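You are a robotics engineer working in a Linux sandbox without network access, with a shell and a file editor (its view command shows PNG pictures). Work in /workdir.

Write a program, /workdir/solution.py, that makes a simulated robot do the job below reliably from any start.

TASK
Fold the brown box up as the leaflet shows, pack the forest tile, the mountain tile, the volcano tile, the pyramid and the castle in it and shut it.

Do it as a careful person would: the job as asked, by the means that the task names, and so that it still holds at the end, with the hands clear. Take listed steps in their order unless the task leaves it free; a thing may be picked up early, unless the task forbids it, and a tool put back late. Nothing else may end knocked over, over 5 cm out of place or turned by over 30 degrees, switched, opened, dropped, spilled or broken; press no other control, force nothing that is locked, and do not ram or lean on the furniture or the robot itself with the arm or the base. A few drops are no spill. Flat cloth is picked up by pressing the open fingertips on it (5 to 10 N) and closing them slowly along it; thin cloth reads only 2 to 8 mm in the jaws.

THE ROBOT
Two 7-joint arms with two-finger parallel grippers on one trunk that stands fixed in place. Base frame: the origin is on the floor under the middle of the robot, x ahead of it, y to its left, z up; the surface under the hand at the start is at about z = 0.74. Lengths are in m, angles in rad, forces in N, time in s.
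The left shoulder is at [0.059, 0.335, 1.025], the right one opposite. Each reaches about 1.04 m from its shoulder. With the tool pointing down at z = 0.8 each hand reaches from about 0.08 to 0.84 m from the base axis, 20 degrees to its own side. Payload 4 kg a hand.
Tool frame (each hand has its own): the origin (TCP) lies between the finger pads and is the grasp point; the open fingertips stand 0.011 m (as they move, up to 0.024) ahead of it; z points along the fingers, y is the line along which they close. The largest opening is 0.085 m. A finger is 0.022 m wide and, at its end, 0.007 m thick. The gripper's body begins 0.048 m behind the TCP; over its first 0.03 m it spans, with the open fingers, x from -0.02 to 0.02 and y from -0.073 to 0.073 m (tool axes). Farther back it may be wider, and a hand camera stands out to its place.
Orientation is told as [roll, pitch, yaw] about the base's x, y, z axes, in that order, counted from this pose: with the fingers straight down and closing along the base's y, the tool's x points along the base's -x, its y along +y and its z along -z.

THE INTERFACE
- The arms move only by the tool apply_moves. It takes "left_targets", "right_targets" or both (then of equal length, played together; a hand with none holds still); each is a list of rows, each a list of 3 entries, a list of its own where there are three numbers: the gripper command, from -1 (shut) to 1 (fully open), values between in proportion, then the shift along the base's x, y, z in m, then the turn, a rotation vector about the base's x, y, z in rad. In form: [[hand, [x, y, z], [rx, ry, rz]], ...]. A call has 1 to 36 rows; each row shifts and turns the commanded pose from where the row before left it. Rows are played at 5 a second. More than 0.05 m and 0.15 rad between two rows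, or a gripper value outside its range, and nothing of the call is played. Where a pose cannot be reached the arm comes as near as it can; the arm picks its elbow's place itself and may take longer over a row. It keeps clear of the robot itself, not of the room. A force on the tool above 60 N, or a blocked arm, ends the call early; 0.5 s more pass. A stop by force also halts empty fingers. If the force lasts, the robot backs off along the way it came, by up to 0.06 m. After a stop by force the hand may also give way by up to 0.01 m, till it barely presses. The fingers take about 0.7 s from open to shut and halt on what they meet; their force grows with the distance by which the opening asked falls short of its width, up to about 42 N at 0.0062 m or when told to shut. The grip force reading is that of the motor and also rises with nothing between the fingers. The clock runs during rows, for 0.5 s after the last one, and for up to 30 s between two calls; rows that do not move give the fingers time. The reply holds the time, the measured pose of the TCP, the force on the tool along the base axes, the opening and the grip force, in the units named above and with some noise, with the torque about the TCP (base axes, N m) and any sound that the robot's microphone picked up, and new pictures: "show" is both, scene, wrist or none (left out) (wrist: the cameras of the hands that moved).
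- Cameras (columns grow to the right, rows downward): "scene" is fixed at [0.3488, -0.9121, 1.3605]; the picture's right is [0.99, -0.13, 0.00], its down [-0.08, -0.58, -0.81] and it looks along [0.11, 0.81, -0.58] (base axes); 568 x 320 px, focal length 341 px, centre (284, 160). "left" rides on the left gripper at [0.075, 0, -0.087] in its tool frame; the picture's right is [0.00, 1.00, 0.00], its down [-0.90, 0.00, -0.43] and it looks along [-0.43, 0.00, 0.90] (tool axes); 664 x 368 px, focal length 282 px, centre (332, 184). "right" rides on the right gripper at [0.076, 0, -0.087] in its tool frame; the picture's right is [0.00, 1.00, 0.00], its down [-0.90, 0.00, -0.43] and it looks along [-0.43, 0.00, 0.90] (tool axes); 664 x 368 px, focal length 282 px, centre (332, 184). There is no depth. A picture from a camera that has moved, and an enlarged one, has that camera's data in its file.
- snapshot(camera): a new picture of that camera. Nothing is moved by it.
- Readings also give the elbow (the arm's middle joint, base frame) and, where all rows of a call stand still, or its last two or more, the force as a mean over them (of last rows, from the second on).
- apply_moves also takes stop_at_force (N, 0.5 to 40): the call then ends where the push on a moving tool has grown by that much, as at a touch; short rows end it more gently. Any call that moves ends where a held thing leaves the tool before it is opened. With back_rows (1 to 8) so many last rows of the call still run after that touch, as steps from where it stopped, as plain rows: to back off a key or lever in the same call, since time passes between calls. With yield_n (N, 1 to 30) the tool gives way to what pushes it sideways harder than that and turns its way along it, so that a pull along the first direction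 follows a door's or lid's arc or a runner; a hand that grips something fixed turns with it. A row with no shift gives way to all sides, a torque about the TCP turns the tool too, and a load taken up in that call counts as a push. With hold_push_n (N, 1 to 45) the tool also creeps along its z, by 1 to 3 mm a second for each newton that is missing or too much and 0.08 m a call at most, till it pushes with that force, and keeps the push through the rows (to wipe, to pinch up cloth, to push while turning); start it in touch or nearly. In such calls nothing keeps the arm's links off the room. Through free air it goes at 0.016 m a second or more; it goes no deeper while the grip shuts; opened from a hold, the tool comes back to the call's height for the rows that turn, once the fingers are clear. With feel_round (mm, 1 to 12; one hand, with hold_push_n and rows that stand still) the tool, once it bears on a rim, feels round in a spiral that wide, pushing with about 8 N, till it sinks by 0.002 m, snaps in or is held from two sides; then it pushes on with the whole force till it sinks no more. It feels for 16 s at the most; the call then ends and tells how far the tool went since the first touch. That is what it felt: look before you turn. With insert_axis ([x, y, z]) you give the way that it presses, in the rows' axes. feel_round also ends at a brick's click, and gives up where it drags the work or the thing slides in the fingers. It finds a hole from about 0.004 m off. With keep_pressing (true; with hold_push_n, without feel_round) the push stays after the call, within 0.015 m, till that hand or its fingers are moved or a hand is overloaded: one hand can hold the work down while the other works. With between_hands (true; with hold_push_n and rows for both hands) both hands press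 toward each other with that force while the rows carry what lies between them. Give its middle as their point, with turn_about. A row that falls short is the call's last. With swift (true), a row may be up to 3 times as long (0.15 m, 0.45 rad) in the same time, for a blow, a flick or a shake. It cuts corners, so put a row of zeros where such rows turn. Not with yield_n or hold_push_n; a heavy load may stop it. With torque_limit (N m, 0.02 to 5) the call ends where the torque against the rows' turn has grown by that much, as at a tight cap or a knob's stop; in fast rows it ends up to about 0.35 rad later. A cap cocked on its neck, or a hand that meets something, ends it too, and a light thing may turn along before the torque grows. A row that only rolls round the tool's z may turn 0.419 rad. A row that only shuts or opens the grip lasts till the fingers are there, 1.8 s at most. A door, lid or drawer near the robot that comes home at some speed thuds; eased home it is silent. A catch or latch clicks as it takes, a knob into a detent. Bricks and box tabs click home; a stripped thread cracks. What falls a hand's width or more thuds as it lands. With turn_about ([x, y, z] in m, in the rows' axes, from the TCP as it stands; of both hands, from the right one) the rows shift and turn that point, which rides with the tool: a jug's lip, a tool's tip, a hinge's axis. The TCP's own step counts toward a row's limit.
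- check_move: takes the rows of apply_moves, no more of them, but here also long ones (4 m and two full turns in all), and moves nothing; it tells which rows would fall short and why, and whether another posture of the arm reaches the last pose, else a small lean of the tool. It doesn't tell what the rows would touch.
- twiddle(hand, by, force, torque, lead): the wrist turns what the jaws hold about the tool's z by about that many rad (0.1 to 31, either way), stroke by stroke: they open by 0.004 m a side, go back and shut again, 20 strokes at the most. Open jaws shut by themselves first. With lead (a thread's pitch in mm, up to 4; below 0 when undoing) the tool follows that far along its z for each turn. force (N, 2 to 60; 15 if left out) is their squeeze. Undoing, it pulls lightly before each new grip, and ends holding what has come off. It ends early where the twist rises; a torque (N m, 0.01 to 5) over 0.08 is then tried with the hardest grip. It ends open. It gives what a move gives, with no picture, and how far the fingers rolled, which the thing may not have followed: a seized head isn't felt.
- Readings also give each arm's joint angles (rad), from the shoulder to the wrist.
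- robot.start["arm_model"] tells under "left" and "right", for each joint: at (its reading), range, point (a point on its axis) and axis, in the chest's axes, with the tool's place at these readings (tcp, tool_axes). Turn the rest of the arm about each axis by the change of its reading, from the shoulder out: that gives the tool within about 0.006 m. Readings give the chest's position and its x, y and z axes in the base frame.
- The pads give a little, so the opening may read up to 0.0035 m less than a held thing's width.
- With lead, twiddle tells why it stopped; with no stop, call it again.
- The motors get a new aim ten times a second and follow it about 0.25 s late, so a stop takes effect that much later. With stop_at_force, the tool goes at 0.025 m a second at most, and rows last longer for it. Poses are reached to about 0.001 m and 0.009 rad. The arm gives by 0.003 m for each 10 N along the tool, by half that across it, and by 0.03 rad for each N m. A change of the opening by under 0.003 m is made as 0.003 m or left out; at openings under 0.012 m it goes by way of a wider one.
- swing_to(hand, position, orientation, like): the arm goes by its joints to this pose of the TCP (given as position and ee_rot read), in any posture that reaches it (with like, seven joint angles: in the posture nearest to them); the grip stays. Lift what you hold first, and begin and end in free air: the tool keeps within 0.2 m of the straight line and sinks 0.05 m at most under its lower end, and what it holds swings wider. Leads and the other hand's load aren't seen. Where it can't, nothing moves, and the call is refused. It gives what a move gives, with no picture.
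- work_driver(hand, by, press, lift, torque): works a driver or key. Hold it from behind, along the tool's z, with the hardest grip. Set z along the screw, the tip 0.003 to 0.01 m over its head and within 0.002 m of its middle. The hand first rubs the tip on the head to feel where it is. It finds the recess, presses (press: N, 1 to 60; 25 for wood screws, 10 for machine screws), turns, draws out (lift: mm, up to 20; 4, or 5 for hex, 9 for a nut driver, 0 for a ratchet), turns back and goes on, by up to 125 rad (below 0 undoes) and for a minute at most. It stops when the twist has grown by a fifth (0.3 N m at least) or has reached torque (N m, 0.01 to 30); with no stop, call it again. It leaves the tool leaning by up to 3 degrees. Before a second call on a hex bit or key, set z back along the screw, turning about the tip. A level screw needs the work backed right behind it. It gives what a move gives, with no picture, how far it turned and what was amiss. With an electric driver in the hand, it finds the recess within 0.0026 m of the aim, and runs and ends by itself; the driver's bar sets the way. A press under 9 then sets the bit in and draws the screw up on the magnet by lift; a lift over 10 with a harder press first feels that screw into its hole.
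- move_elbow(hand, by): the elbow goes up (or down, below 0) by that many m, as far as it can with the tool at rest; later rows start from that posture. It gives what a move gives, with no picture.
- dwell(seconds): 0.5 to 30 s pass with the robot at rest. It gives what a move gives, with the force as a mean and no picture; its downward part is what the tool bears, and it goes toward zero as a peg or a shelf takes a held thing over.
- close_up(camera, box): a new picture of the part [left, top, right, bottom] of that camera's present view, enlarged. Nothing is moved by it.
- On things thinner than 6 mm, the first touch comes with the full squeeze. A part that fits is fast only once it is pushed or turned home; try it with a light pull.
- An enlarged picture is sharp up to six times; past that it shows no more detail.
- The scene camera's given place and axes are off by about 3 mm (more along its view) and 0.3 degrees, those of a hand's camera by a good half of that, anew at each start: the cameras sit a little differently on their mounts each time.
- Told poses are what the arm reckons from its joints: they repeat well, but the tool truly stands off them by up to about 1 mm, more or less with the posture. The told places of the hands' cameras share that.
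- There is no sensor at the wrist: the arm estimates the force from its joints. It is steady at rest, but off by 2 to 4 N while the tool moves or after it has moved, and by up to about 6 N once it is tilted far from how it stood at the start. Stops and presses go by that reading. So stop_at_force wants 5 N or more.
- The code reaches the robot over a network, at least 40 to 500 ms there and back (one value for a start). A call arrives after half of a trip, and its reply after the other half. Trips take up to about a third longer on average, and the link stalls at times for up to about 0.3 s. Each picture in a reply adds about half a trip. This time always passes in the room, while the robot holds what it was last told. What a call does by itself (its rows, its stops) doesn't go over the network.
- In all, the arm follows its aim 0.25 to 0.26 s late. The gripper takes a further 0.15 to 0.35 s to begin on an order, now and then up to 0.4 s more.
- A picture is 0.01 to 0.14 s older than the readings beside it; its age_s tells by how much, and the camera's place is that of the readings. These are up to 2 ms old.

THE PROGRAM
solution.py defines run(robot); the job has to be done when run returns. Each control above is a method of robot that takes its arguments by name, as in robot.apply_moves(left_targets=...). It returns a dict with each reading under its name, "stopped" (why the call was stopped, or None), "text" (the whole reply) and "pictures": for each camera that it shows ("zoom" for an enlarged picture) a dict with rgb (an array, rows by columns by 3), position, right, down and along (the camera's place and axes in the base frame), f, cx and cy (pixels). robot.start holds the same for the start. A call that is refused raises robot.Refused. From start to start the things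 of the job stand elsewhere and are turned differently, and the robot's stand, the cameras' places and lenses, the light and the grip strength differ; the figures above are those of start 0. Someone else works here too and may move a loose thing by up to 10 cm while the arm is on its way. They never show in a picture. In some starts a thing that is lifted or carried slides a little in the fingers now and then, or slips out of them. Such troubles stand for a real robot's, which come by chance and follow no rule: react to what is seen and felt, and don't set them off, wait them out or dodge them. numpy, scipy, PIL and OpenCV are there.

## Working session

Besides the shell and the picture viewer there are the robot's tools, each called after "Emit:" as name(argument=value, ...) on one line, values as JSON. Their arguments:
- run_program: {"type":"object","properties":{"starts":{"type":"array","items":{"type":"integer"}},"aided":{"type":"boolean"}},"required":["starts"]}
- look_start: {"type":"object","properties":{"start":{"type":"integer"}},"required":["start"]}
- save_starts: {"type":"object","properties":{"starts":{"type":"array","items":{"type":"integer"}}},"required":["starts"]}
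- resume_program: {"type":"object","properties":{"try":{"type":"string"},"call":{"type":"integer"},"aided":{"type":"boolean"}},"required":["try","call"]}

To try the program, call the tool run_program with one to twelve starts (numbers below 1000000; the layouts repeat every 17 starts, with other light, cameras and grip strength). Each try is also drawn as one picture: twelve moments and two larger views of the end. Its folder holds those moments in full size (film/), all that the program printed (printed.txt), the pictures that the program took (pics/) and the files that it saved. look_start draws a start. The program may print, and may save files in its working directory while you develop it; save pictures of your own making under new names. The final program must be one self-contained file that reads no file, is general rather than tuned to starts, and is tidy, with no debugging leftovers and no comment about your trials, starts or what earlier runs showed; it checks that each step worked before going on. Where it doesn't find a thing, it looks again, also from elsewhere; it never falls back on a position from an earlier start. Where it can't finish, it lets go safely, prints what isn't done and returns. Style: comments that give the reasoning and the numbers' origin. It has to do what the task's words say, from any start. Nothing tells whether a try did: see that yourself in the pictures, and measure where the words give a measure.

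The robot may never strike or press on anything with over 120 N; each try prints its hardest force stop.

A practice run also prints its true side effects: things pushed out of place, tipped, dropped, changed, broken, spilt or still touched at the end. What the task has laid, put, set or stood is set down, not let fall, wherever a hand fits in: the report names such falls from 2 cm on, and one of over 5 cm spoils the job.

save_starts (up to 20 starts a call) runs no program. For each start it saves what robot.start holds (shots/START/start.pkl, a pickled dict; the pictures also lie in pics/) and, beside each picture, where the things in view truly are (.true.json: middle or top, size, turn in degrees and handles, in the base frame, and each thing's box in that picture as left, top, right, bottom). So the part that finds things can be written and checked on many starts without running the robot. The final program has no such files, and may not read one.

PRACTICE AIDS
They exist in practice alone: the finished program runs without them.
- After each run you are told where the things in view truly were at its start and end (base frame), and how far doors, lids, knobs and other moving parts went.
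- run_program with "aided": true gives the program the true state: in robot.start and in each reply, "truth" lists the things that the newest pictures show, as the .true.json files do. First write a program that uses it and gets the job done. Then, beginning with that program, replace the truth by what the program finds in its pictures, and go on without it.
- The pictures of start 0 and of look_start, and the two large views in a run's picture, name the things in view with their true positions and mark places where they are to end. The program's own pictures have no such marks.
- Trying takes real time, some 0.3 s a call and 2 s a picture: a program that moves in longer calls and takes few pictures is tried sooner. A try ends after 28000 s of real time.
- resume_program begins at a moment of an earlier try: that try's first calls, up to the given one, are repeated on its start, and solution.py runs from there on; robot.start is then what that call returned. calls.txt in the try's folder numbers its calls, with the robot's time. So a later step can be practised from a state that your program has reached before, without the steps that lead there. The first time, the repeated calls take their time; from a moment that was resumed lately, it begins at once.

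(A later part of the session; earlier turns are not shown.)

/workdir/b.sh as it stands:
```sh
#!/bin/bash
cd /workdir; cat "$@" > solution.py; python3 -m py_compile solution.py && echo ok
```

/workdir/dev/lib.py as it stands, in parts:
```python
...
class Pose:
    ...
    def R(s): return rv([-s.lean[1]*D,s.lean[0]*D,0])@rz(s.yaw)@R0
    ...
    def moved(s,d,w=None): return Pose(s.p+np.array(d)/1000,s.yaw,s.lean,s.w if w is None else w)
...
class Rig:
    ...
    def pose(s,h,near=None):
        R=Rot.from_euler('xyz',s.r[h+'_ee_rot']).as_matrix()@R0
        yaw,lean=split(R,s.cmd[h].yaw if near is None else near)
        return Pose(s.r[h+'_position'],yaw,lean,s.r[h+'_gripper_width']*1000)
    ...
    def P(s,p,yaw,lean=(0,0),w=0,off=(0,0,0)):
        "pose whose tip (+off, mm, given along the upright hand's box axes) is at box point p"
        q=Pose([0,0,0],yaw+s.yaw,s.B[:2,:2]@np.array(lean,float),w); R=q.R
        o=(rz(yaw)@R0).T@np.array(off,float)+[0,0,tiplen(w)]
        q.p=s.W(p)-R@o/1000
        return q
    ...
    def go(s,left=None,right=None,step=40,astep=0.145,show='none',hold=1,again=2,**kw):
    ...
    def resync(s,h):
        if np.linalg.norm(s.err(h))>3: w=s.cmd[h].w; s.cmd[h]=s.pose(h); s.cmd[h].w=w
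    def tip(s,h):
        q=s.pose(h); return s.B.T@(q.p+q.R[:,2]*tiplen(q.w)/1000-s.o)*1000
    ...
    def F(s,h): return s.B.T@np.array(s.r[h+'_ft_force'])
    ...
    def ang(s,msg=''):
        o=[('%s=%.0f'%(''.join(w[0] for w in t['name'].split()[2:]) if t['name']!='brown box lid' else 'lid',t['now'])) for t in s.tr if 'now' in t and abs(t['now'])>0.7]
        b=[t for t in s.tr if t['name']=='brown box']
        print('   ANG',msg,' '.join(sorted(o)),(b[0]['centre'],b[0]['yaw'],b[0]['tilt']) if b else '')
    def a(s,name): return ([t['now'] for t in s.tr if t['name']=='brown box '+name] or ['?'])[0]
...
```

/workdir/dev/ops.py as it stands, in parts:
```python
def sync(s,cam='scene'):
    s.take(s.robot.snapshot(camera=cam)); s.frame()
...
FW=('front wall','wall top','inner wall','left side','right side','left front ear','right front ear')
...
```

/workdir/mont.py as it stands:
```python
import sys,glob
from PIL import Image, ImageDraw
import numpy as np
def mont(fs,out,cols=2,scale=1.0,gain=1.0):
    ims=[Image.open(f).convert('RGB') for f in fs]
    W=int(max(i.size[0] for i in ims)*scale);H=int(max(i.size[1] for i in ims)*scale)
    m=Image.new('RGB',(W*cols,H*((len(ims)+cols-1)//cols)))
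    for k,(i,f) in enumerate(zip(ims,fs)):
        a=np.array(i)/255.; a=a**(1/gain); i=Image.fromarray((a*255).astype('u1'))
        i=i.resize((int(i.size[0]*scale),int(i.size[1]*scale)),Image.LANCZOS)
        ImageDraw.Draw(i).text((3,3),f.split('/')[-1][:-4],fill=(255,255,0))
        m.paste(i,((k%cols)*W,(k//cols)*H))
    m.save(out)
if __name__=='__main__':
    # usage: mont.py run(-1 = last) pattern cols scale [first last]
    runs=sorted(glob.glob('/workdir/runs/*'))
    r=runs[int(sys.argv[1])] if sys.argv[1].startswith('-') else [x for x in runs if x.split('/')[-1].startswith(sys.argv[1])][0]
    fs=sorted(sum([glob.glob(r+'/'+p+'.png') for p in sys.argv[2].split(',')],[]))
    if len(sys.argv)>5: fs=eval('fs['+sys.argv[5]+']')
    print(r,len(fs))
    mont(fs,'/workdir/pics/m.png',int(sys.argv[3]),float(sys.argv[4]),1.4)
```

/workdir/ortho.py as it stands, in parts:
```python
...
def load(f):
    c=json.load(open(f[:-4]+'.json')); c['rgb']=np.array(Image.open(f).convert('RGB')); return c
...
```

Emit:
resume_program(try="028_start0", call=88, aided=true)

```text
start 0: the program ran to its end; ended at 253 s after 18 calls; force stops 0; side effects: tile box front is still touched; tile box inner is still touched; picture: runs/029_start0/film.png
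truly, at the start (base frame, m): brown box middle [0.485, -0.185, 0.741], turned -180.0 degrees; forest tile middle [0.307, 0.087, 0.756], turned -167.0 degrees; brown box inside top [0.485, -0.186, 0.743], turned -180.0 degrees; mountain tile middle [0.39, 0.106, 0.756], turned -167.0 degrees; volcano tile middle [0.473, 0.124, 0.756], turned -167.0 degrees; pyramid middle [0.329, 0.174, 0.756], turned -167.0 degrees; castle middle [0.417, 0.193, 0.756], turned -167.0 degrees; brown box front wall middle [0.485, -0.078, 0.741], turned to -0.0 degrees (shut 90.0, open 0.0); brown box wall top middle [0.485, -0.051, 0.741], turned to -0.0 degrees (shut 90.0, open 0.0); flannel middle [0.576, 0.35, 0.756], its own corners [[0.692, 0.4, 0.741], [0.628, 0.317, 0.741], [0.498, 0.281, 0.741], [0.502, 0.431, 0.741]], 33% lying open; brown box right front ear middle [0.364, -0.078, 0.741], turned to -0.0 degrees (shut 90.0, open 0.0); brown box inner wall middle [0.485, -0.023, 0.741], turned to -0.0 degrees (shut 90.0, open 0.0); brown box right side middle [0.364, -0.185, 0.741], turned to 0.0 degrees (shut 90.0, open 0.0); tile board middle [0.382, 0.145, 0.743], turned -77.0 degrees; brown box left front ear middle [0.606, -0.077, 0.741], turned to -0.0 degrees (shut 90.0, open 0.0); brown box left side middle [0.606, -0.184, 0.741], turned to 0.0 degrees (shut 90.0, open 0.0)
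truly, at the end (base frame, m): brown box middle [0.403, -0.179, 0.821], turned -176.0 degrees; forest tile middle [0.307, 0.087, 0.756], turned -167.0 degrees; brown box inside top [0.404, -0.181, 0.822], turned -176.0 degrees; mountain tile middle [0.39, 0.106, 0.756], turned -167.0 degrees; volcano tile middle [0.473, 0.124, 0.756], turned -167.0 degrees; pyramid middle [0.329, 0.174, 0.756], turned -167.0 degrees; castle middle [0.417, 0.193, 0.756], turned -167.0 degrees; brown box inner wall middle [0.421, -0.117, 0.858], turned to 96.2 degrees (shut 90.0, open 0.0); brown box wall top middle [0.427, -0.098, 0.871], turned to 39.9 degrees (shut 90.0, open 0.0); brown box front wall middle [0.413, -0.097, 0.847], turned to 84.7 degrees (shut 90.0, open 0.0); brown box left front ear middle [0.471, -0.097, 0.813], turned to 89.2 degrees (shut 90.0, open 0.0); brown box right front ear middle [0.355, -0.106, 0.883], turned to 89.2 degrees (shut 90.0, open 0.0); brown box left side middle [0.499, -0.174, 0.792], turned to 88.3 degrees (shut 90.0, open 0.0); brown box right side middle [0.333, -0.187, 0.892], turned to 88.3 degrees (shut 90.0, open 0.0); brown box left back ear middle [0.478, -0.256, 0.801], turned to 85.5 degrees (shut 90.0, open 0.0); brown box right back ear middle [0.359, -0.265, 0.873], turned to 85.7 degrees (shut 90.0, open 0.0)
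truly, parts that move: brown box front wall turns from 90 (shut) to 0 (open) degrees: -0 at the start, -0.2 to 90.8 on the way, 84.7 at the end; brown box wall top turns from 90 (shut) to 0 (open) degrees: -0 at the start, -0 to 60.5 on the way, 39.9 at the end; brown box right front ear turns from 90 (shut) to 0 (open) degrees: -0 at the start, -18.2 to 145.4 on the way, 89.2 at the end; brown box inner wall turns from 90 (shut) to 0 (open) degrees: -0 at the start, -0 to 119.4 on the way, 96.2 at the end; brown box right side turns from 90 (shut) to 0 (open) degrees: 0 at the start, 0 to 89.8 on the way, 88.3 at the end; brown box left front ear turns from 90 (shut) to 0 (open) degrees: -0 at the start, -10.1 to 144.9 on the way, 89.2 at the end; brown box left side turns from 90 (shut) to 0 (open) degrees: 0 at the start, 0 to 90.2 on the way, 88.3 at the end; brown box left back ear turns from 90 (shut) to 0 (open) degrees: 85.7 at the start, 85.5 to 85.7 on the way, 85.5 at the end
over [0.4 1.  1.2] [-2.  -0.1 -1. ] 9.1 30.4 [90.5, 60.2, 119.3, 87.9, 87.9, 90.0, '?']
   ANG  fw=90 iw=119 lbe=86 lfe=90 ls=88 rbe=86 rs=88 wt=60 ([0.416, -0.194, 0.742], -179.0, 0)
54 [ 0.6 -0.2  0.1] [-1.4 -0.1  4.3] 9.1 30.3 [90.5, 60.2, 119.3, 88.0, 88.0, 90.0, '?']
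[63.4 81.9 57.7]
   ANG  fw=90 iw=119 lbe=86 lfe=90 ls=88 rbe=86 rs=88 wt=60 ([0.416, -0.194, 0.742], -179.0, 0)
50 [0.5 0.2 0. ] [-0.7  0.5  8.6] 9.1 30.0 [90.5, 60.2, 119.3, 88.0, 88.0, 90.0, '?']
[63.6 82.4 57. ]
   ANG  fw=90 iw=119 lbe=86 lfe=90 ls=88 rbe=86 rs=88 wt=60 ([0.416, -0.194, 0.742], -179.0, 0)
46 [ 0.8 -0.   0. ] [-2.1  0.6 14.1] 9.1 30.1 [90.5, 60.3, 119.2, 88.0, 88.0, 90.0, '?']
[63.8 83.2 55.9]
   ANG  fw=90 iw=119 lbe=86 lfe=90 ls=88 rbe=86 rs=88 wt=60 ([0.416, -0.194, 0.742], -179.0, 0)
42 [ 1.2 -0.2  0. ] [-3.1  0.3 20.4] 9.1 29.7 [90.5, 60.3, 119.2, 88.0, 88.0, 90.0, '?']
[63.8 83.7 55. ]
   ANG  fw=90 iw=119 lbe=86 lfe=90 ls=88 rbe=86 rs=88 wt=60 ([0.416, -0.194, 0.742], -179.0, 0)
38 [ 1.7 -0.2  0. ] [-4.3  0.9 25.8] 9.1 29.4 [90.5, 60.4, 119.1, 88.0, 88.0, 90.0, '?']
[64.2 84.5 53.9]
   ANG  fw=90 iw=119 lbe=86 lfe=90 ls=88 rbe=86 rs=88 wt=60 ([0.416, -0.194, 0.742], -179.0, 0)
34 [2.  0.1 0. ] [-6.3  0.1 32.5] 9.1 30.2 [90.5, 60.5, 119.0, 88.0, 88.0, 90.0, '?']
[64.5 84.9 53.6]
   ANG end fw=85 iw=96 lbe=86 lfe=89 ls=88 rbe=86 rfe=89 rs=88 wt=40 ([0.403, -0.179, 0.821], -176.0, 31)
```

```bash
cd /workdir && cat > dev/e5.py <<'EOF'
def run(robot):
    s=Rig(robot); sync(s)
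    pr=lambda m: print(m,s.F('left'),s.F('right'),'%.1f %.1f'%(s.pose('left').w,s.r['left_gripper_force']),[s.a(n) for n in FW],s.tip('right'))
    s.cmd['left'].w=0
    s.go(right=s.P([0,-45,80],-180,(0,-25),0),step=15); s.resync('right')
    T=lambda z: s.P([72,76,z],-270,(22,0),0,(7,0,0))
    s.go(right=[s.P([60,-30,90],-270,(22,-10),0),T(85),T(62)],step=25,show='both'); pr('over')
    s.go(left=s.P([0,78.8,14],0,(0,0),12),hold=4,show='scene'); pr('relax')
    for z in (52,48,44,40,36):
        s.go(right=T(z),step=3,show='both'); pr(z)
        if 'click' in s.r['text']: break
    s.go(right=T(90),step=15)
    s.go(left=s.P([0,78.8,14],0,(0,0),85),hold=4,show='both'); s.ang('end')
EOF
./b.sh dev/lib.py dev/ops.py dev/e5.py
```

```text
ok
```

Emit:
resume_program(try="028_start0", call=88, aided=true)

```text
start 0: the program ran to its end; ended at 254 s after 11 calls; force stops 0; side effects: none; picture: runs/030_start0/film.png
truly, at the start (base frame, m): brown box middle [0.485, -0.185, 0.741], turned -180.0 degrees; forest tile middle [0.307, 0.087, 0.756], turned -167.0 degrees; brown box inside top [0.485, -0.186, 0.743], turned -180.0 degrees; mountain tile middle [0.39, 0.106, 0.756], turned -167.0 degrees; volcano tile middle [0.473, 0.124, 0.756], turned -167.0 degrees; pyramid middle [0.329, 0.174, 0.756], turned -167.0 degrees; castle middle [0.417, 0.193, 0.756], turned -167.0 degrees; brown box front wall middle [0.485, -0.078, 0.741], turned to -0.0 degrees (shut 90.0, open 0.0); brown box wall top middle [0.485, -0.051, 0.741], turned to -0.0 degrees (shut 90.0, open 0.0); flannel middle [0.576, 0.35, 0.756], its own corners [[0.692, 0.4, 0.741], [0.628, 0.317, 0.741], [0.498, 0.281, 0.741], [0.502, 0.431, 0.741]], 33% lying open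; brown box right front ear middle [0.364, -0.078, 0.741], turned to -0.0 degrees (shut 90.0, open 0.0); brown box inner wall middle [0.485, -0.023, 0.741], turned to -0.0 degrees (shut 90.0, open 0.0); brown box right side middle [0.364, -0.185, 0.741], turned to 0.0 degrees (shut 90.0, open 0.0); tile board middle [0.382, 0.145, 0.743], turned -77.0 degrees; brown box left front ear middle [0.606, -0.077, 0.741], turned to -0.0 degrees (shut 90.0, open 0.0); brown box left side middle [0.606, -0.184, 0.741], turned to 0.0 degrees (shut 90.0, open 0.0)
truly, at the end (base frame, m): brown box middle [0.419, -0.197, 0.742], turned -178.0 degrees; forest tile middle [0.307, 0.087, 0.756], turned -167.0 degrees; brown box inside top [0.419, -0.199, 0.743], turned -178.0 degrees; volcano tile middle [0.473, 0.124, 0.756], turned -167.0 degrees; pyramid middle [0.329, 0.174, 0.756], turned -167.0 degrees; brown box front wall middle [0.415, -0.1, 0.761], turned to 52.0 degrees (shut 90.0, open 0.0); brown box inner wall middle [0.416, -0.107, 0.796], turned to 71.1 degrees (shut 90.0, open 0.0); brown box wall top middle [0.415, -0.085, 0.784], turned to 33.7 degrees (shut 90.0, open 0.0); brown box right front ear middle [0.348, -0.119, 0.767], turned to 85.8 degrees (shut 90.0, open 0.0); brown box left front ear middle [0.485, -0.114, 0.768], turned to 84.7 degrees (shut 90.0, open 0.0); brown box left side middle [0.517, -0.193, 0.766], turned to 86.5 degrees (shut 90.0, open 0.0); brown box right side middle [0.322, -0.2, 0.766], turned to 88.0 degrees (shut 90.0, open 0.0); brown box right back ear middle [0.352, -0.28, 0.767], turned to 85.6 degrees (shut 90.0, open 0.0); brown box left back ear middle [0.492, -0.275, 0.768], turned to 85.4 degrees (shut 90.0, open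 0.0); brown box back wall middle [0.423, -0.303, 0.742], turned to -0.0 degrees (shut 90.0, open 0.0); tile board middle [0.382, 0.145, 0.743], turned -77.0 degrees
truly, parts that move: brown box front wall turns from 90 (shut) to 0 (open) degrees: -0 at the start, -0 to 90.5 on the way, 52 at the end; brown box wall top turns from 90 (shut) to 0 (open) degrees: -0 at the start, -0 to 60.5 on the way, 33.7 at the end; brown box right front ear turns from 90 (shut) to 0 (open) degrees: -0 at the start, -0 to 85.8 on the way, 85.8 at the end; brown box inner wall turns from 90 (shut) to 0 (open) degrees: -0 at the start, -0 to 120.6 on the way, 71.1 at the end; brown box right side turns from 90 (shut) to 0 (open) degrees: 0 at the start, 0 to 88 on the way, 88 at the end; brown box left front ear turns from 90 (shut) to 0 (open) degrees: -0 at the start, -0 to 90 on the way, 84.7 at the end; brown box left side turns from 90 (shut) to 0 (open) degrees: 0 at the start, 0 to 88 on the way, 86.5 at the end; brown box back wall turns from 90 (shut) to 0 (open) degrees: 0.2 at the start, -1.6 to 0.2 on the way, -0 at the end
over [ 0.2 17.4  1.8] [  1.5 -17.6   9.3] 9.1 30.5 [90.5, 60.2, 119.3, 87.9, 88.0, 90.0, '?'] [69.7 67.1 68.6]
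relax [ 1.3 17.8 -1.5] [  1.1 -16.9   2.3] 10.1 7.0 [90.5, 58.0, 120.6, 87.9, 88.0, 90.0, '?'] [68.7 67.1 65.1]
52 [ 2.7 17.7  0.3] [  0.9 -17.4   8.2] 9.1 5.7 [90.5, 60.0, 119.4, 88.0, 88.0, 90.0, '?'] [69.6 67.2 58. ]
48 [ 2.8 17.3  0.2] [  0.4 -17.5   9.1] 9.1 6.2 [90.5, 60.3, 119.1, 88.0, 88.0, 90.0, '?'] [69.8 67.4 54.6]
44 [ 2.7 17.4  0.3] [  1.  -17.2   8.9] 9.1 6.1 [90.5, 60.4, 119.0, 88.0, 88.0, 90.0, '?'] [69.4 67.2 50.6]
40 [ 2.5 17.6  0.4] [  1.  -17.9   8.9] 9.1 6.2 [90.5, 60.5, 119.0, 88.0, 88.0, 90.0, '?'] [69.2 67.4 46.4]
36 [ 2.7 18.   0. ] [ -0.4 -18.1   8. ] 9.1 5.9 [90.5, 60.5, 119.0, 88.0, 88.0, 90.0, '?'] [68.9 67.5 41.5]
   ANG end fw=52 iw=71 lbe=85 lfe=85 ls=86 rbe=86 rfe=86 rs=88 wt=34 ([0.419, -0.197, 0.742], -178.0, 0)
```

```bash
cd /workdir && ls runs/030_start0/pics | grep png | tr '\n' ' '; python3 mont.py 030 'pics/*' 3 0.8 0:6
```

```text
118_left.png 118_scene.png 119_scene.png 121_right.png 121_scene.png 122_scene.png 123_right.png 123_scene.png 124_right.png 124_scene.png 125_right.png 125_scene.png 126_right.png 126_scene.png 127_right.png 127_scene.png 129_left.png 129_scene.png /workdir/runs/030_start0 6
```

View /workdir/pics/m.png

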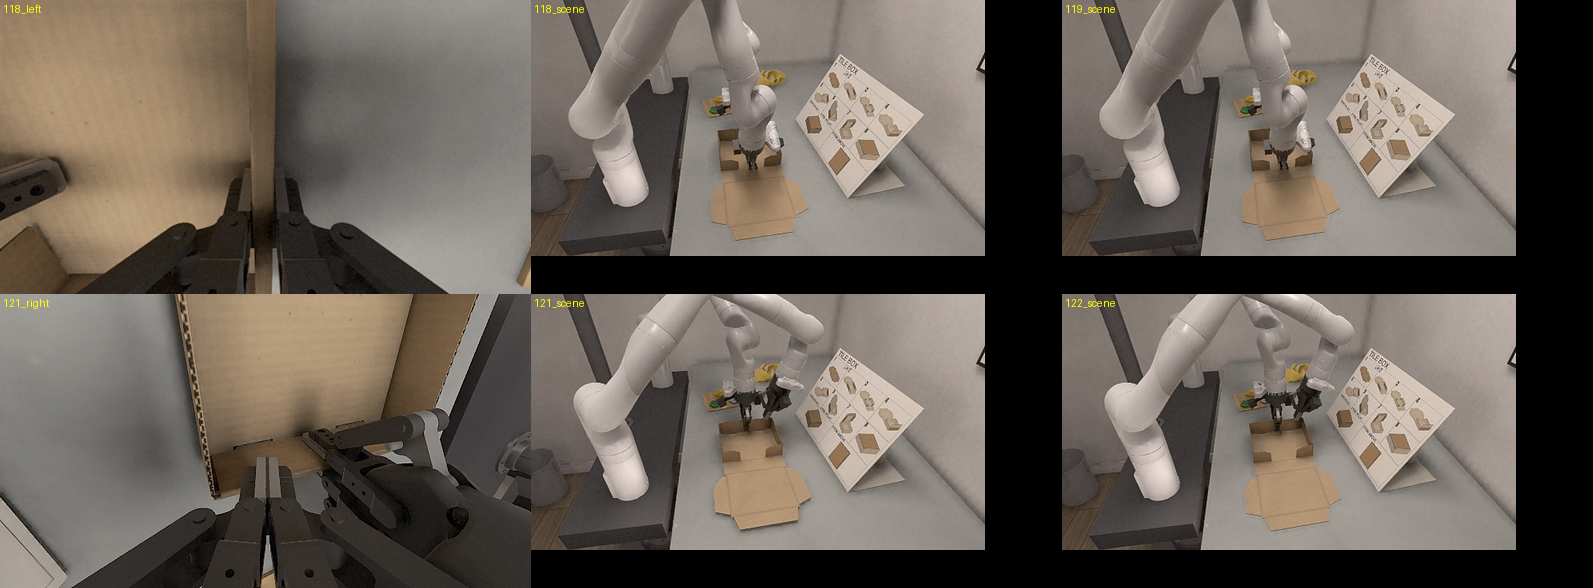

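```bash
cd /workdir
cat > dev/e5.py <<'EOF'
def run(robot):
    s=Rig(robot); sync(s)
    pr=lambda m: print(m,s.F('left'),s.F('right'),'%.1f %.1f'%(s.pose('left').w,s.r['left_gripper_force']),[s.a(n) for n in FW],s.tip('right'))
    s.cmd['left'].w=0
    s.go(right=s.P([0,-45,80],-180,(0,-25),0),step=15); s.resync('right')
    T=lambda z: s.P([-80,77,z],-270,(-30,-12),0,(-7,0,0))
    s.go(right=[s.P([-70,-30,90],-270,(-25,-12),0),T(75),T(62)],step=25,show='both'); pr('over')
    s.go(left=s.P([0,78.8,14],0,(0,0),12),hold=4,show='scene'); pr('relax')
    for z in (52,48,44,40,36):
        s.go(right=T(z),step=3,show='both'); pr(z)
        if 'click' in s.r['text']: break
    s.go(right=T(70),step=15); s.go(right=s.P([-70,-30,90],-270,(-25,-12),0))
    s.go(left=s.P([0,78.8,14],0,(0,0),85),hold=4,show='both'); s.ang('end')
EOF
./b.sh dev/lib.py dev/ops.py dev/e5.py
```

```text
ok
```

Emit:
resume_program(try="028_start0", call=88, aided=true)

```text
start 0: the program crashed; ended at 239 s after 3 calls; force stops 0; side effects: tile box front is still touched; tile box inner is still touched; picture: runs/031_start0/film.png
truly, at the start (base frame, m): brown box middle [0.485, -0.185, 0.741], turned -180.0 degrees; forest tile middle [0.307, 0.087, 0.756], turned -167.0 degrees; brown box inside top [0.485, -0.186, 0.743], turned -180.0 degrees; mountain tile middle [0.39, 0.106, 0.756], turned -167.0 degrees; volcano tile middle [0.473, 0.124, 0.756], turned -167.0 degrees; pyramid middle [0.329, 0.174, 0.756], turned -167.0 degrees; castle middle [0.417, 0.193, 0.756], turned -167.0 degrees; brown box front wall middle [0.485, -0.078, 0.741], turned to -0.0 degrees (shut 90.0, open 0.0); brown box wall top middle [0.485, -0.051, 0.741], turned to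 -0.0 degrees (shut 90.0, open 0.0); flannel middle [0.576, 0.35, 0.756], its own corners [[0.692, 0.4, 0.741], [0.628, 0.317, 0.741], [0.498, 0.281, 0.741], [0.502, 0.431, 0.741]], 33% lying open; brown box right front ear middle [0.364, -0.078, 0.741], turned to -0.0 degrees (shut 90.0, open 0.0); brown box inner wall middle [0.485, -0.023, 0.741], turned to -0.0 degrees (shut 90.0, open 0.0); brown box right side middle [0.364, -0.185, 0.741], turned to 0.0 degrees (shut 90.0, open 0.0); tile board middle [0.382, 0.145, 0.743], turned -77.0 degrees; brown box left front ear middle [0.606, -0.077, 0.741], turned to -0.0 degrees (shut 90.0, open 0.0); brown box left side middle [0.606, -0.184, 0.741], turned to 0.0 degrees (shut 90.0, open 0.0)
truly, at the end (base frame, m): brown box middle [0.416, -0.194, 0.742], turned -179.0 degrees; brown box inside top [0.416, -0.196, 0.743], turned -179.0 degrees; brown box inner wall middle [0.414, -0.119, 0.77], turned to 119.4 degrees (shut 90.0, open 0.0); brown box front wall middle [0.414, -0.113, 0.766], turned to 90.5 degrees (shut 90.0, open 0.0); brown box wall top middle [0.414, -0.116, 0.792], turned to 60.1 degrees (shut 90.0, open 0.0); brown box left front ear middle [0.482, -0.114, 0.767], turned to 90.0 degrees (shut 90.0, open 0.0); brown box right back ear middle [0.347, -0.275, 0.767], turned to 85.9 degrees (shut 90.0, open 0.0); brown box right side middle [0.318, -0.196, 0.766], turned to 87.9 degrees (shut 90.0, open 0.0); brown box left side middle [0.513, -0.192, 0.766], turned to 87.9 degrees (shut 90.0, open 0.0); brown box back wall middle [0.418, -0.3, 0.742], turned to -0.2 degrees (shut 90.0, open 0.0); brown box left back ear middle [0.487, -0.273, 0.767], turned to 85.6 degrees (shut 90.0, open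 0.0); brown box lid middle [0.42, -0.401, 0.742], turned to 0.1 degrees (shut 90.0, open 0.0); brown box right lid wing middle [0.309, -0.407, 0.742], turned to 0.0 degrees (shut 90.0, open 0.0); brown box left lid wing middle [0.531, -0.402, 0.742], turned to 0.0 degrees (shut 90.0, open 0.0); tile board middle [0.382, 0.145, 0.743], turned -77.0 degrees; brown box lid flap middle [0.422, -0.498, 0.742], turned to 0.0 degrees (shut 90.0, open 0.0)
truly, parts that move: brown box front wall turns from 90 (shut) to 0 (open) degrees: -0 at the start, -0 to 90.5 on the way, 90.5 at the end; brown box wall top turns from 90 (shut) to 0 (open) degrees: -0 at the start, -0 to 60.1 on the way, 60.1 at the end; brown box right front ear turns from 90 (shut) to 0 (open) degrees: -0 at the start, -0 to -0 on the way, -0 at the end; brown box inner wall turns from 90 (shut) to 0 (open) degrees: -0 at the start, -0 to 119.4 on the way, 119.4 at the end; brown box right side turns from 90 (shut) to 0 (open) degrees: 0 at the start, 0 to 87.9 on the way, 87.9 at the end; brown box left front ear turns from 90 (shut) to 0 (open) degrees: -0 at the start, -0 to 90 on the way, 90 at the end; brown box left side turns from 90 (shut) to 0 (open) degrees: 0 at the start, 0 to 87.9 on the way, 87.9 at the end; brown box back wall turns from 90 (shut) to 0 (open) degrees: 0.2 at the start, -0.2 to 0.2 on the way, -0.2 at the end
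Traceback (most recent call last):
  File "solution.py", line 185, in run
    s.go(right=[s.P([-70,-30,90],-270,(-25,-12),0),T(75),T(62)],step=25,show='both'); pr('over')
    ~~~~^^^^^^^^^^^^^^^^^^^^^^^^^^^^^^^^^^^^^^^^^^^^^^^^^^^^^^^^^^^^^^^^^^^^^^^^^^^^
  File "solution.py", line 73, in go
    if 'out of reach' in r['text']: raise RuntimeError(r['text'][r['text'].index('out of reach')-12:][:250])
                                    ^^^^^^^^^^^^^^^^^^^^^^^^^^^^^^^^^^^^^^^^^^^^^^^^^^^^^^^^^^^^^^^^^^^^^^^^
RuntimeError: 
right hand out of reach, approached as far as the arm can: row 10 (row 10: joint 4 at its end (1 is at the shoulder); short by 0.007 m and 0.122 rad)
right joints allow a turn about the tool's z of: [4.887, -6.283]
chest position: [-0.0001, 0.0001,
```

```bash
cd /workdir && sed -i 's/T=lambda z: .*/T=lambda z: s.P([-80,75,z],-270,(-12,-25),0)/; s/s.P(\[-70,-30,90\],-270,(-25,-12),0)/s.P([-70,10,90],-270,(-8,-25),0)/g; s/T(62)/T(66)/; s/(52,48,44,40,36)/(54,50,46,42,38,34)/' dev/e5.py && ./b.sh dev/lib.py dev/ops.py dev/e5.py
```

```text
ok
```

Emit:
resume_program(try="028_start0", call=88, aided=true)

```text
start 0: the program crashed; ended at 245 s after 5 calls; force stops 0; side effects: tile box front is still touched; tile box inner is still touched; picture: runs/032_start0/film.png
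truly, at the start (base frame, m): brown box middle [0.485, -0.185, 0.741], turned -180.0 degrees; forest tile middle [0.307, 0.087, 0.756], turned -167.0 degrees; brown box inside top [0.485, -0.186, 0.743], turned -180.0 degrees; mountain tile middle [0.39, 0.106, 0.756], turned -167.0 degrees; volcano tile middle [0.473, 0.124, 0.756], turned -167.0 degrees; pyramid middle [0.329, 0.174, 0.756], turned -167.0 degrees; castle middle [0.417, 0.193, 0.756], turned -167.0 degrees; brown box front wall middle [0.485, -0.078, 0.741], turned to -0.0 degrees (shut 90.0, open 0.0); brown box wall top middle [0.485, -0.051, 0.741], turned to -0.0 degrees (shut 90.0, open 0.0); flannel middle [0.576, 0.35, 0.756], its own corners [[0.692, 0.4, 0.741], [0.628, 0.317, 0.741], [0.498, 0.281, 0.741], [0.502, 0.431, 0.741]], 33% lying open; brown box right front ear middle [0.364, -0.078, 0.741], turned to -0.0 degrees (shut 90.0, open 0.0); brown box inner wall middle [0.485, -0.023, 0.741], turned to -0.0 degrees (shut 90.0, open 0.0); brown box right side middle [0.364, -0.185, 0.741], turned to 0.0 degrees (shut 90.0, open 0.0); tile board middle [0.382, 0.145, 0.743], turned -77.0 degrees; brown box left front ear middle [0.606, -0.077, 0.741], turned to -0.0 degrees (shut 90.0, open 0.0); brown box left side middle [0.606, -0.184, 0.741], turned to 0.0 degrees (shut 90.0, open 0.0)
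truly, at the end (base frame, m): brown box middle [0.415, -0.193, 0.742], turned -179.0 degrees; brown box inside top [0.415, -0.194, 0.743], turned -179.0 degrees; volcano tile middle [0.473, 0.124, 0.756], turned -167.0 degrees; pyramid middle [0.329, 0.174, 0.756], turned -167.0 degrees; brown box inner wall middle [0.414, -0.119, 0.77], turned to 119.6 degrees (shut 90.0, open 0.0); brown box front wall middle [0.414, -0.111, 0.766], turned to 90.4 degrees (shut 90.0, open 0.0); brown box wall top middle [0.414, -0.114, 0.792], turned to 55.8 degrees (shut 90.0, open 0.0); brown box right front ear middle [0.346, -0.116, 0.767], turned to 89.9 degrees (shut 90.0, open 0.0); brown box right side middle [0.318, -0.194, 0.766], turned to 87.9 degrees (shut 90.0, open 0.0); brown box left side middle [0.513, -0.191, 0.766], turned to 87.9 degrees (shut 90.0, open 0.0); brown box right back ear middle [0.347, -0.274, 0.767], turned to 85.8 degrees (shut 90.0, open 0.0); brown box left back ear middle [0.487, -0.272, 0.767], turned to 85.6 degrees (shut 90.0, open 0.0); brown box back wall middle [0.417, -0.299, 0.742], turned to -0.1 degrees (shut 90.0, open 0.0); tile board middle [0.382, 0.145, 0.743], turned -77.0 degrees; brown box right lid wing middle [0.308, -0.405, 0.742], turned to 0.0 degrees (shut 90.0, open 0.0); brown box lid middle [0.419, -0.4, 0.741], turned to 0.0 degrees (shut 90.0, open 0.0)
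truly, parts that move: brown box front wall turns from 90 (shut) to 0 (open) degrees: -0 at the start, -0 to 90.5 on the way, 90.4 at the end; brown box wall top turns from 90 (shut) to 0 (open) degrees: -0 at the start, -0 to 60.1 on the way, 55.8 at the end; brown box right front ear turns from 90 (shut) to 0 (open) degrees: -0 at the start, -0 to 90 on the way, 89.9 at the end; brown box inner wall turns from 90 (shut) to 0 (open) degrees: -0 at the start, -0 to 119.6 on the way, 119.6 at the end; brown box right side turns from 90 (shut) to 0 (open) degrees: 0 at the start, 0 to 88 on the way, 87.9 at the end; brown box left front ear turns from 90 (shut) to 0 (open) degrees: -0 at the start, -0 to 90 on the way, 90 at the end; brown box left side turns from 90 (shut) to 0 (open) degrees: 0 at the start, 0 to 87.9 on the way, 87.9 at the end; brown box back wall turns from 90 (shut) to 0 (open) degrees: 0.2 at the start, -0.2 to 0.2 on the way, -0.1 at the end
over [ 1.9  1.8 -1.2] [-0.7 -0.3 -2.3] 9.1 30.2 [90.5, 60.1, 119.4, 87.9, 88.0, '?', 90.0] [-78.5  75.6  64.5]
relax [ 2.5  1.1 -1.4] [-0.7  0.2 -2.4] 12.0 3.6 [90.4, 55.7, 119.6, 87.9, 87.9, '?', 89.9] [-78.6  75.8  64.5]
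Traceback (most recent call last):
  File "solution.py", line 188, in run
    s.go(right=T(z),step=3,show='both'); pr(z)
    ~~~~^^^^^^^^^^^^^^^^^^^^^^^^^^^^^^^
  File "solution.py", line 73, in go
    if 'out of reach' in r['text']: raise RuntimeError(r['text'][r['text'].index('out of reach')-12:][:250])
                                    ^^^^^^^^^^^^^^^^^^^^^^^^^^^^^^^^^^^^^^^^^^^^^^^^^^^^^^^^^^^^^^^^^^^^^^^^
RuntimeError: 
right hand out of reach, approached as far as the arm can: row 4 (row 4: joint 4 at its end (1 is at the shoulder); short by 0.004 m and 0.0 rad)
right joints allow a turn about the tool's z of: [2.443, -4.189]
chest position: [-0.0001, 0.0001, 1.02
```

```bash
cd /workdir && python3 - <<'EOF'
import pickle,numpy as np
np.set_printoptions(precision=4,suppress=True)
for i in (0,7):
  st=pickle.load(open(f'shots/{i}/start.pkl','rb'))
  m=st['arm_model']; print([k for k in st], st['chest position'])
  for h in('left','right'):
    a=m[h]
    if i==0 and h=='left': print(a)
    J=a['joints']; P=np.array([j['point'] for j in J]); A=np.array([j['axis'] for j in J])
    tcp=np.array(a['tcp']); R=np.array(a['tool_axes'])
    print(h,P[1],np.linalg.norm(P[3]-P[1]),np.linalg.norm(P[5]-P[3]),R@(P[5]-tcp),R.T@(P[5]-tcp))
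EOF
```

```text
['stopped', 'text', 't', 'left_position', 'left_ee_rot', 'left_ft_force', 'left_ft_torque', 'left_gripper_width', 'left_gripper_force', 'left_joint angles', 'left_elbow', 'right_position', 'right_ee_rot', 'right_ft_force', 'right_ft_torque', 'right_gripper_width', 'right_gripper_force', 'right_joint angles', 'right_elbow', 'chest position', 'chest axes', 'pictures', 'arm_model'] [-0.0001, 0.0001, 1.0248]
{'at': [-0.16266, 0.26459, -0.38711, 1.4563, 0.09948, 1.44025, 2.9161], 'range': [[-3.05433, 3.05433], [-2.19911, 2.19911], [-3.05433, 3.05433], [0.03491, 2.53073], [-3.05433, 3.05433], [-2.04204, 2.04204], [-3.05433, 3.05433]], 'point': [[0.06, 0.33, -0.1284], [0.0591, 0.3353, 0.0], [0.1124, 0.3505, 0.2031], [0.1653, 0.3532, 0.4068], [0.3654, 0.3008, 0.3802], [0.4678, 0.2772, 0.3664], [0.4677, 0.277, 0.199]], 'axis': [[0.0, 0.0, -1.0], [-0.1619, 0.9868, 0.0], [0.258, 0.0423, 0.9652], [0.2096, 0.9728, -0.0987], [0.9664, -0.2215, -0.1302], [0.2233, 0.9747, -0.0003], [-0.0001, -0.0003, -1.0]], 'slides': [False, False, False, False, False, False, False], 'tcp': [0.4677, 0.277, 0.0569], 'tool_axes': [[-1.0, -0.0002, 0.0001], [-0.0002, 1.0, -0.0003], [-0.0001, -0.0003, -1.0]]}Traceback (most recent call last):
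  File "<stdin>", line 9, in <module>
KeyError: 'joints'
```

```bash
cd /workdir
python3 - <<'EOF'
s=open('dev/e5.py').read()
s=s.replace("    T=lambda","    s.go(left=s.cmd['left'].moved([50,30,0]),step=10); sync(s)\n    T=lambda")
open('dev/e5.py','w').write(s)
EOF
./b.sh dev/lib.py dev/ops.py dev/e5.py
```

```text
ok
```

Emit:
resume_program(try="028_start0", call=88, aided=true)

```text
start 0: the program ran to its end; ended at 259 s after 15 calls; force stops 0; side effects: none; picture: runs/033_start0/film.png
truly, at the start (base frame, m): brown box middle [0.485, -0.185, 0.741], turned -180.0 degrees; forest tile middle [0.307, 0.087, 0.756], turned -167.0 degrees; brown box inside top [0.485, -0.186, 0.743], turned -180.0 degrees; mountain tile middle [0.39, 0.106, 0.756], turned -167.0 degrees; volcano tile middle [0.473, 0.124, 0.756], turned -167.0 degrees; pyramid middle [0.329, 0.174, 0.756], turned -167.0 degrees; castle middle [0.417, 0.193, 0.756], turned -167.0 degrees; brown box front wall middle [0.485, -0.078, 0.741], turned to -0.0 degrees (shut 90.0, open 0.0); brown box wall top middle [0.485, -0.051, 0.741], turned to -0.0 degrees (shut 90.0, open 0.0); flannel middle [0.576, 0.35, 0.756], its own corners [[0.692, 0.4, 0.741], [0.628, 0.317, 0.741], [0.498, 0.281, 0.741], [0.502, 0.431, 0.741]], 33% lying open; brown box right front ear middle [0.364, -0.078, 0.741], turned to -0.0 degrees (shut 90.0, open 0.0); brown box inner wall middle [0.485, -0.023, 0.741], turned to -0.0 degrees (shut 90.0, open 0.0); brown box right side middle [0.364, -0.185, 0.741], turned to 0.0 degrees (shut 90.0, open 0.0); tile board middle [0.382, 0.145, 0.743], turned -77.0 degrees; brown box left front ear middle [0.606, -0.077, 0.741], turned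 to -0.0 degrees (shut 90.0, open 0.0); brown box left side middle [0.606, -0.184, 0.741], turned to 0.0 degrees (shut 90.0, open 0.0)
truly, at the end (base frame, m): brown box middle [0.465, -0.165, 0.742], turned -179.0 degrees; forest tile middle [0.307, 0.087, 0.756], turned -167.0 degrees; brown box inside top [0.465, -0.167, 0.743], turned -179.0 degrees; volcano tile middle [0.473, 0.124, 0.756], turned -167.0 degrees; pyramid middle [0.329, 0.174, 0.756], turned -167.0 degrees; brown box front wall middle [0.465, -0.069, 0.761], turned to 52.0 degrees (shut 90.0, open 0.0); brown box inner wall middle [0.465, -0.077, 0.794], turned to 71.0 degrees (shut 90.0, open 0.0); brown box wall top middle [0.464, -0.054, 0.784], turned to 39.5 degrees (shut 90.0, open 0.0); brown box right front ear middle [0.397, -0.086, 0.767], turned to 86.0 degrees (shut 90.0, open 0.0); brown box left front ear middle [0.534, -0.084, 0.768], turned to 84.7 degrees (shut 90.0, open 0.0); brown box right side middle [0.368, -0.166, 0.766], turned to 88.2 degrees (shut 90.0, open 0.0); brown box right back ear middle [0.396, -0.246, 0.767], turned to 85.5 degrees (shut 90.0, open 0.0); brown box left side middle [0.563, -0.165, 0.766], turned to 86.5 degrees (shut 90.0, open 0.0); brown box back wall middle [0.466, -0.272, 0.742], turned to -0.0 degrees (shut 90.0, open 0.0); brown box left back ear middle [0.537, -0.245, 0.768], turned to 85.4 degrees (shut 90.0, open 0.0); brown box right lid wing middle [0.357, -0.377, 0.742], turned to 0.1 degrees (shut 90.0, open 0.0)
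truly, parts that move: brown box front wall turns from 90 (shut) to 0 (open) degrees: -0 at the start, -0 to 90.5 on the way, 52 at the end; brown box wall top turns from 90 (shut) to 0 (open) degrees: -0 at the start, -0 to 70.4 on the way, 39.5 at the end; brown box right front ear turns from 90 (shut) to 0 (open) degrees: -0 at the start, -0 to 90 on the way, 86 at the end; brown box inner wall turns from 90 (shut) to 0 (open) degrees: -0 at the start, -0 to 119.4 on the way, 71 at the end; brown box right side turns from 90 (shut) to 0 (open) degrees: 0 at the start, 0 to 88.3 on the way, 88.2 at the end; brown box left front ear turns from 90 (shut) to 0 (open) degrees: -0 at the start, -0 to 90 on the way, 84.7 at the end; brown box left side turns from 90 (shut) to 0 (open) degrees: 0 at the start, 0 to 88.3 on the way, 86.5 at the end; brown box back wall turns from 90 (shut) to 0 (open) degrees: 0.2 at the start, -1.2 to 0.2 on the way, -0 at the end
over [ 0.1  1.2 -2.1] [ 0.6 -0.2 -1.1] 9.1 30.1 [90.5, 60.1, 119.3, 87.9, 88.0, '?', 90.0] [-80.   76.   64.1]
relax [ 1.1  0.5 -0.9] [ 0.5 -0.3 -0.9] 12.7 3.2 [90.1, 56.7, 116.9, 87.9, 87.9, '?', 89.7] [-79.8  75.9  64.4]
54 [ 1.   0.6 -0.9] [-0.6 -0.6  5.3] 12.7 3.2 [90.1, 56.8, 117.0, 87.9, 87.9, '?', 89.7] [-79.4  76.2  54.5]
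50 [ 1.2  0.8 -1.1] [-2.  -0.6 13.1] 12.7 2.6 [90.0, 59.5, 114.8, 87.9, 87.9, '?', 89.6] [-78.9  76.1  53.7]
46 [ 1.5  1.7 -1.5] [-3.5 -2.3 19.8] 12.7 2.1 [89.5, 69.9, 105.1, 88.3, 88.3, '?', 89.6] [-79.1  76.2  52.7]
42 [ 2.4  1.9 -1.6] [-5.3 -3.  27.8] 12.7 2.3 [89.5, 70.1, 105.0, 88.3, 88.3, '?', 89.6] [-79.1  76.4  52.5]
38 [ 2.7  3.2 -1.5] [-7.  -4.8 36.7] 12.7 2.1 [89.5, 70.2, 104.8, 88.3, 88.3, '?', 89.6] [-79.   76.9  52.4]
34 [ 3.1  3.4 -1.6] [-8.8 -6.  46.3] 13.1 3.0 [89.5, 70.4, 104.6, 88.3, 88.3, '?', 89.6] [-78.9  77.3  52.4]
   ANG end fw=52 iw=71 lbe=85 lfe=85 ls=86 rbe=86 rfe=86 rs=88 wt=40 ([0.465, -0.165, 0.742], -179.0, 0)
```

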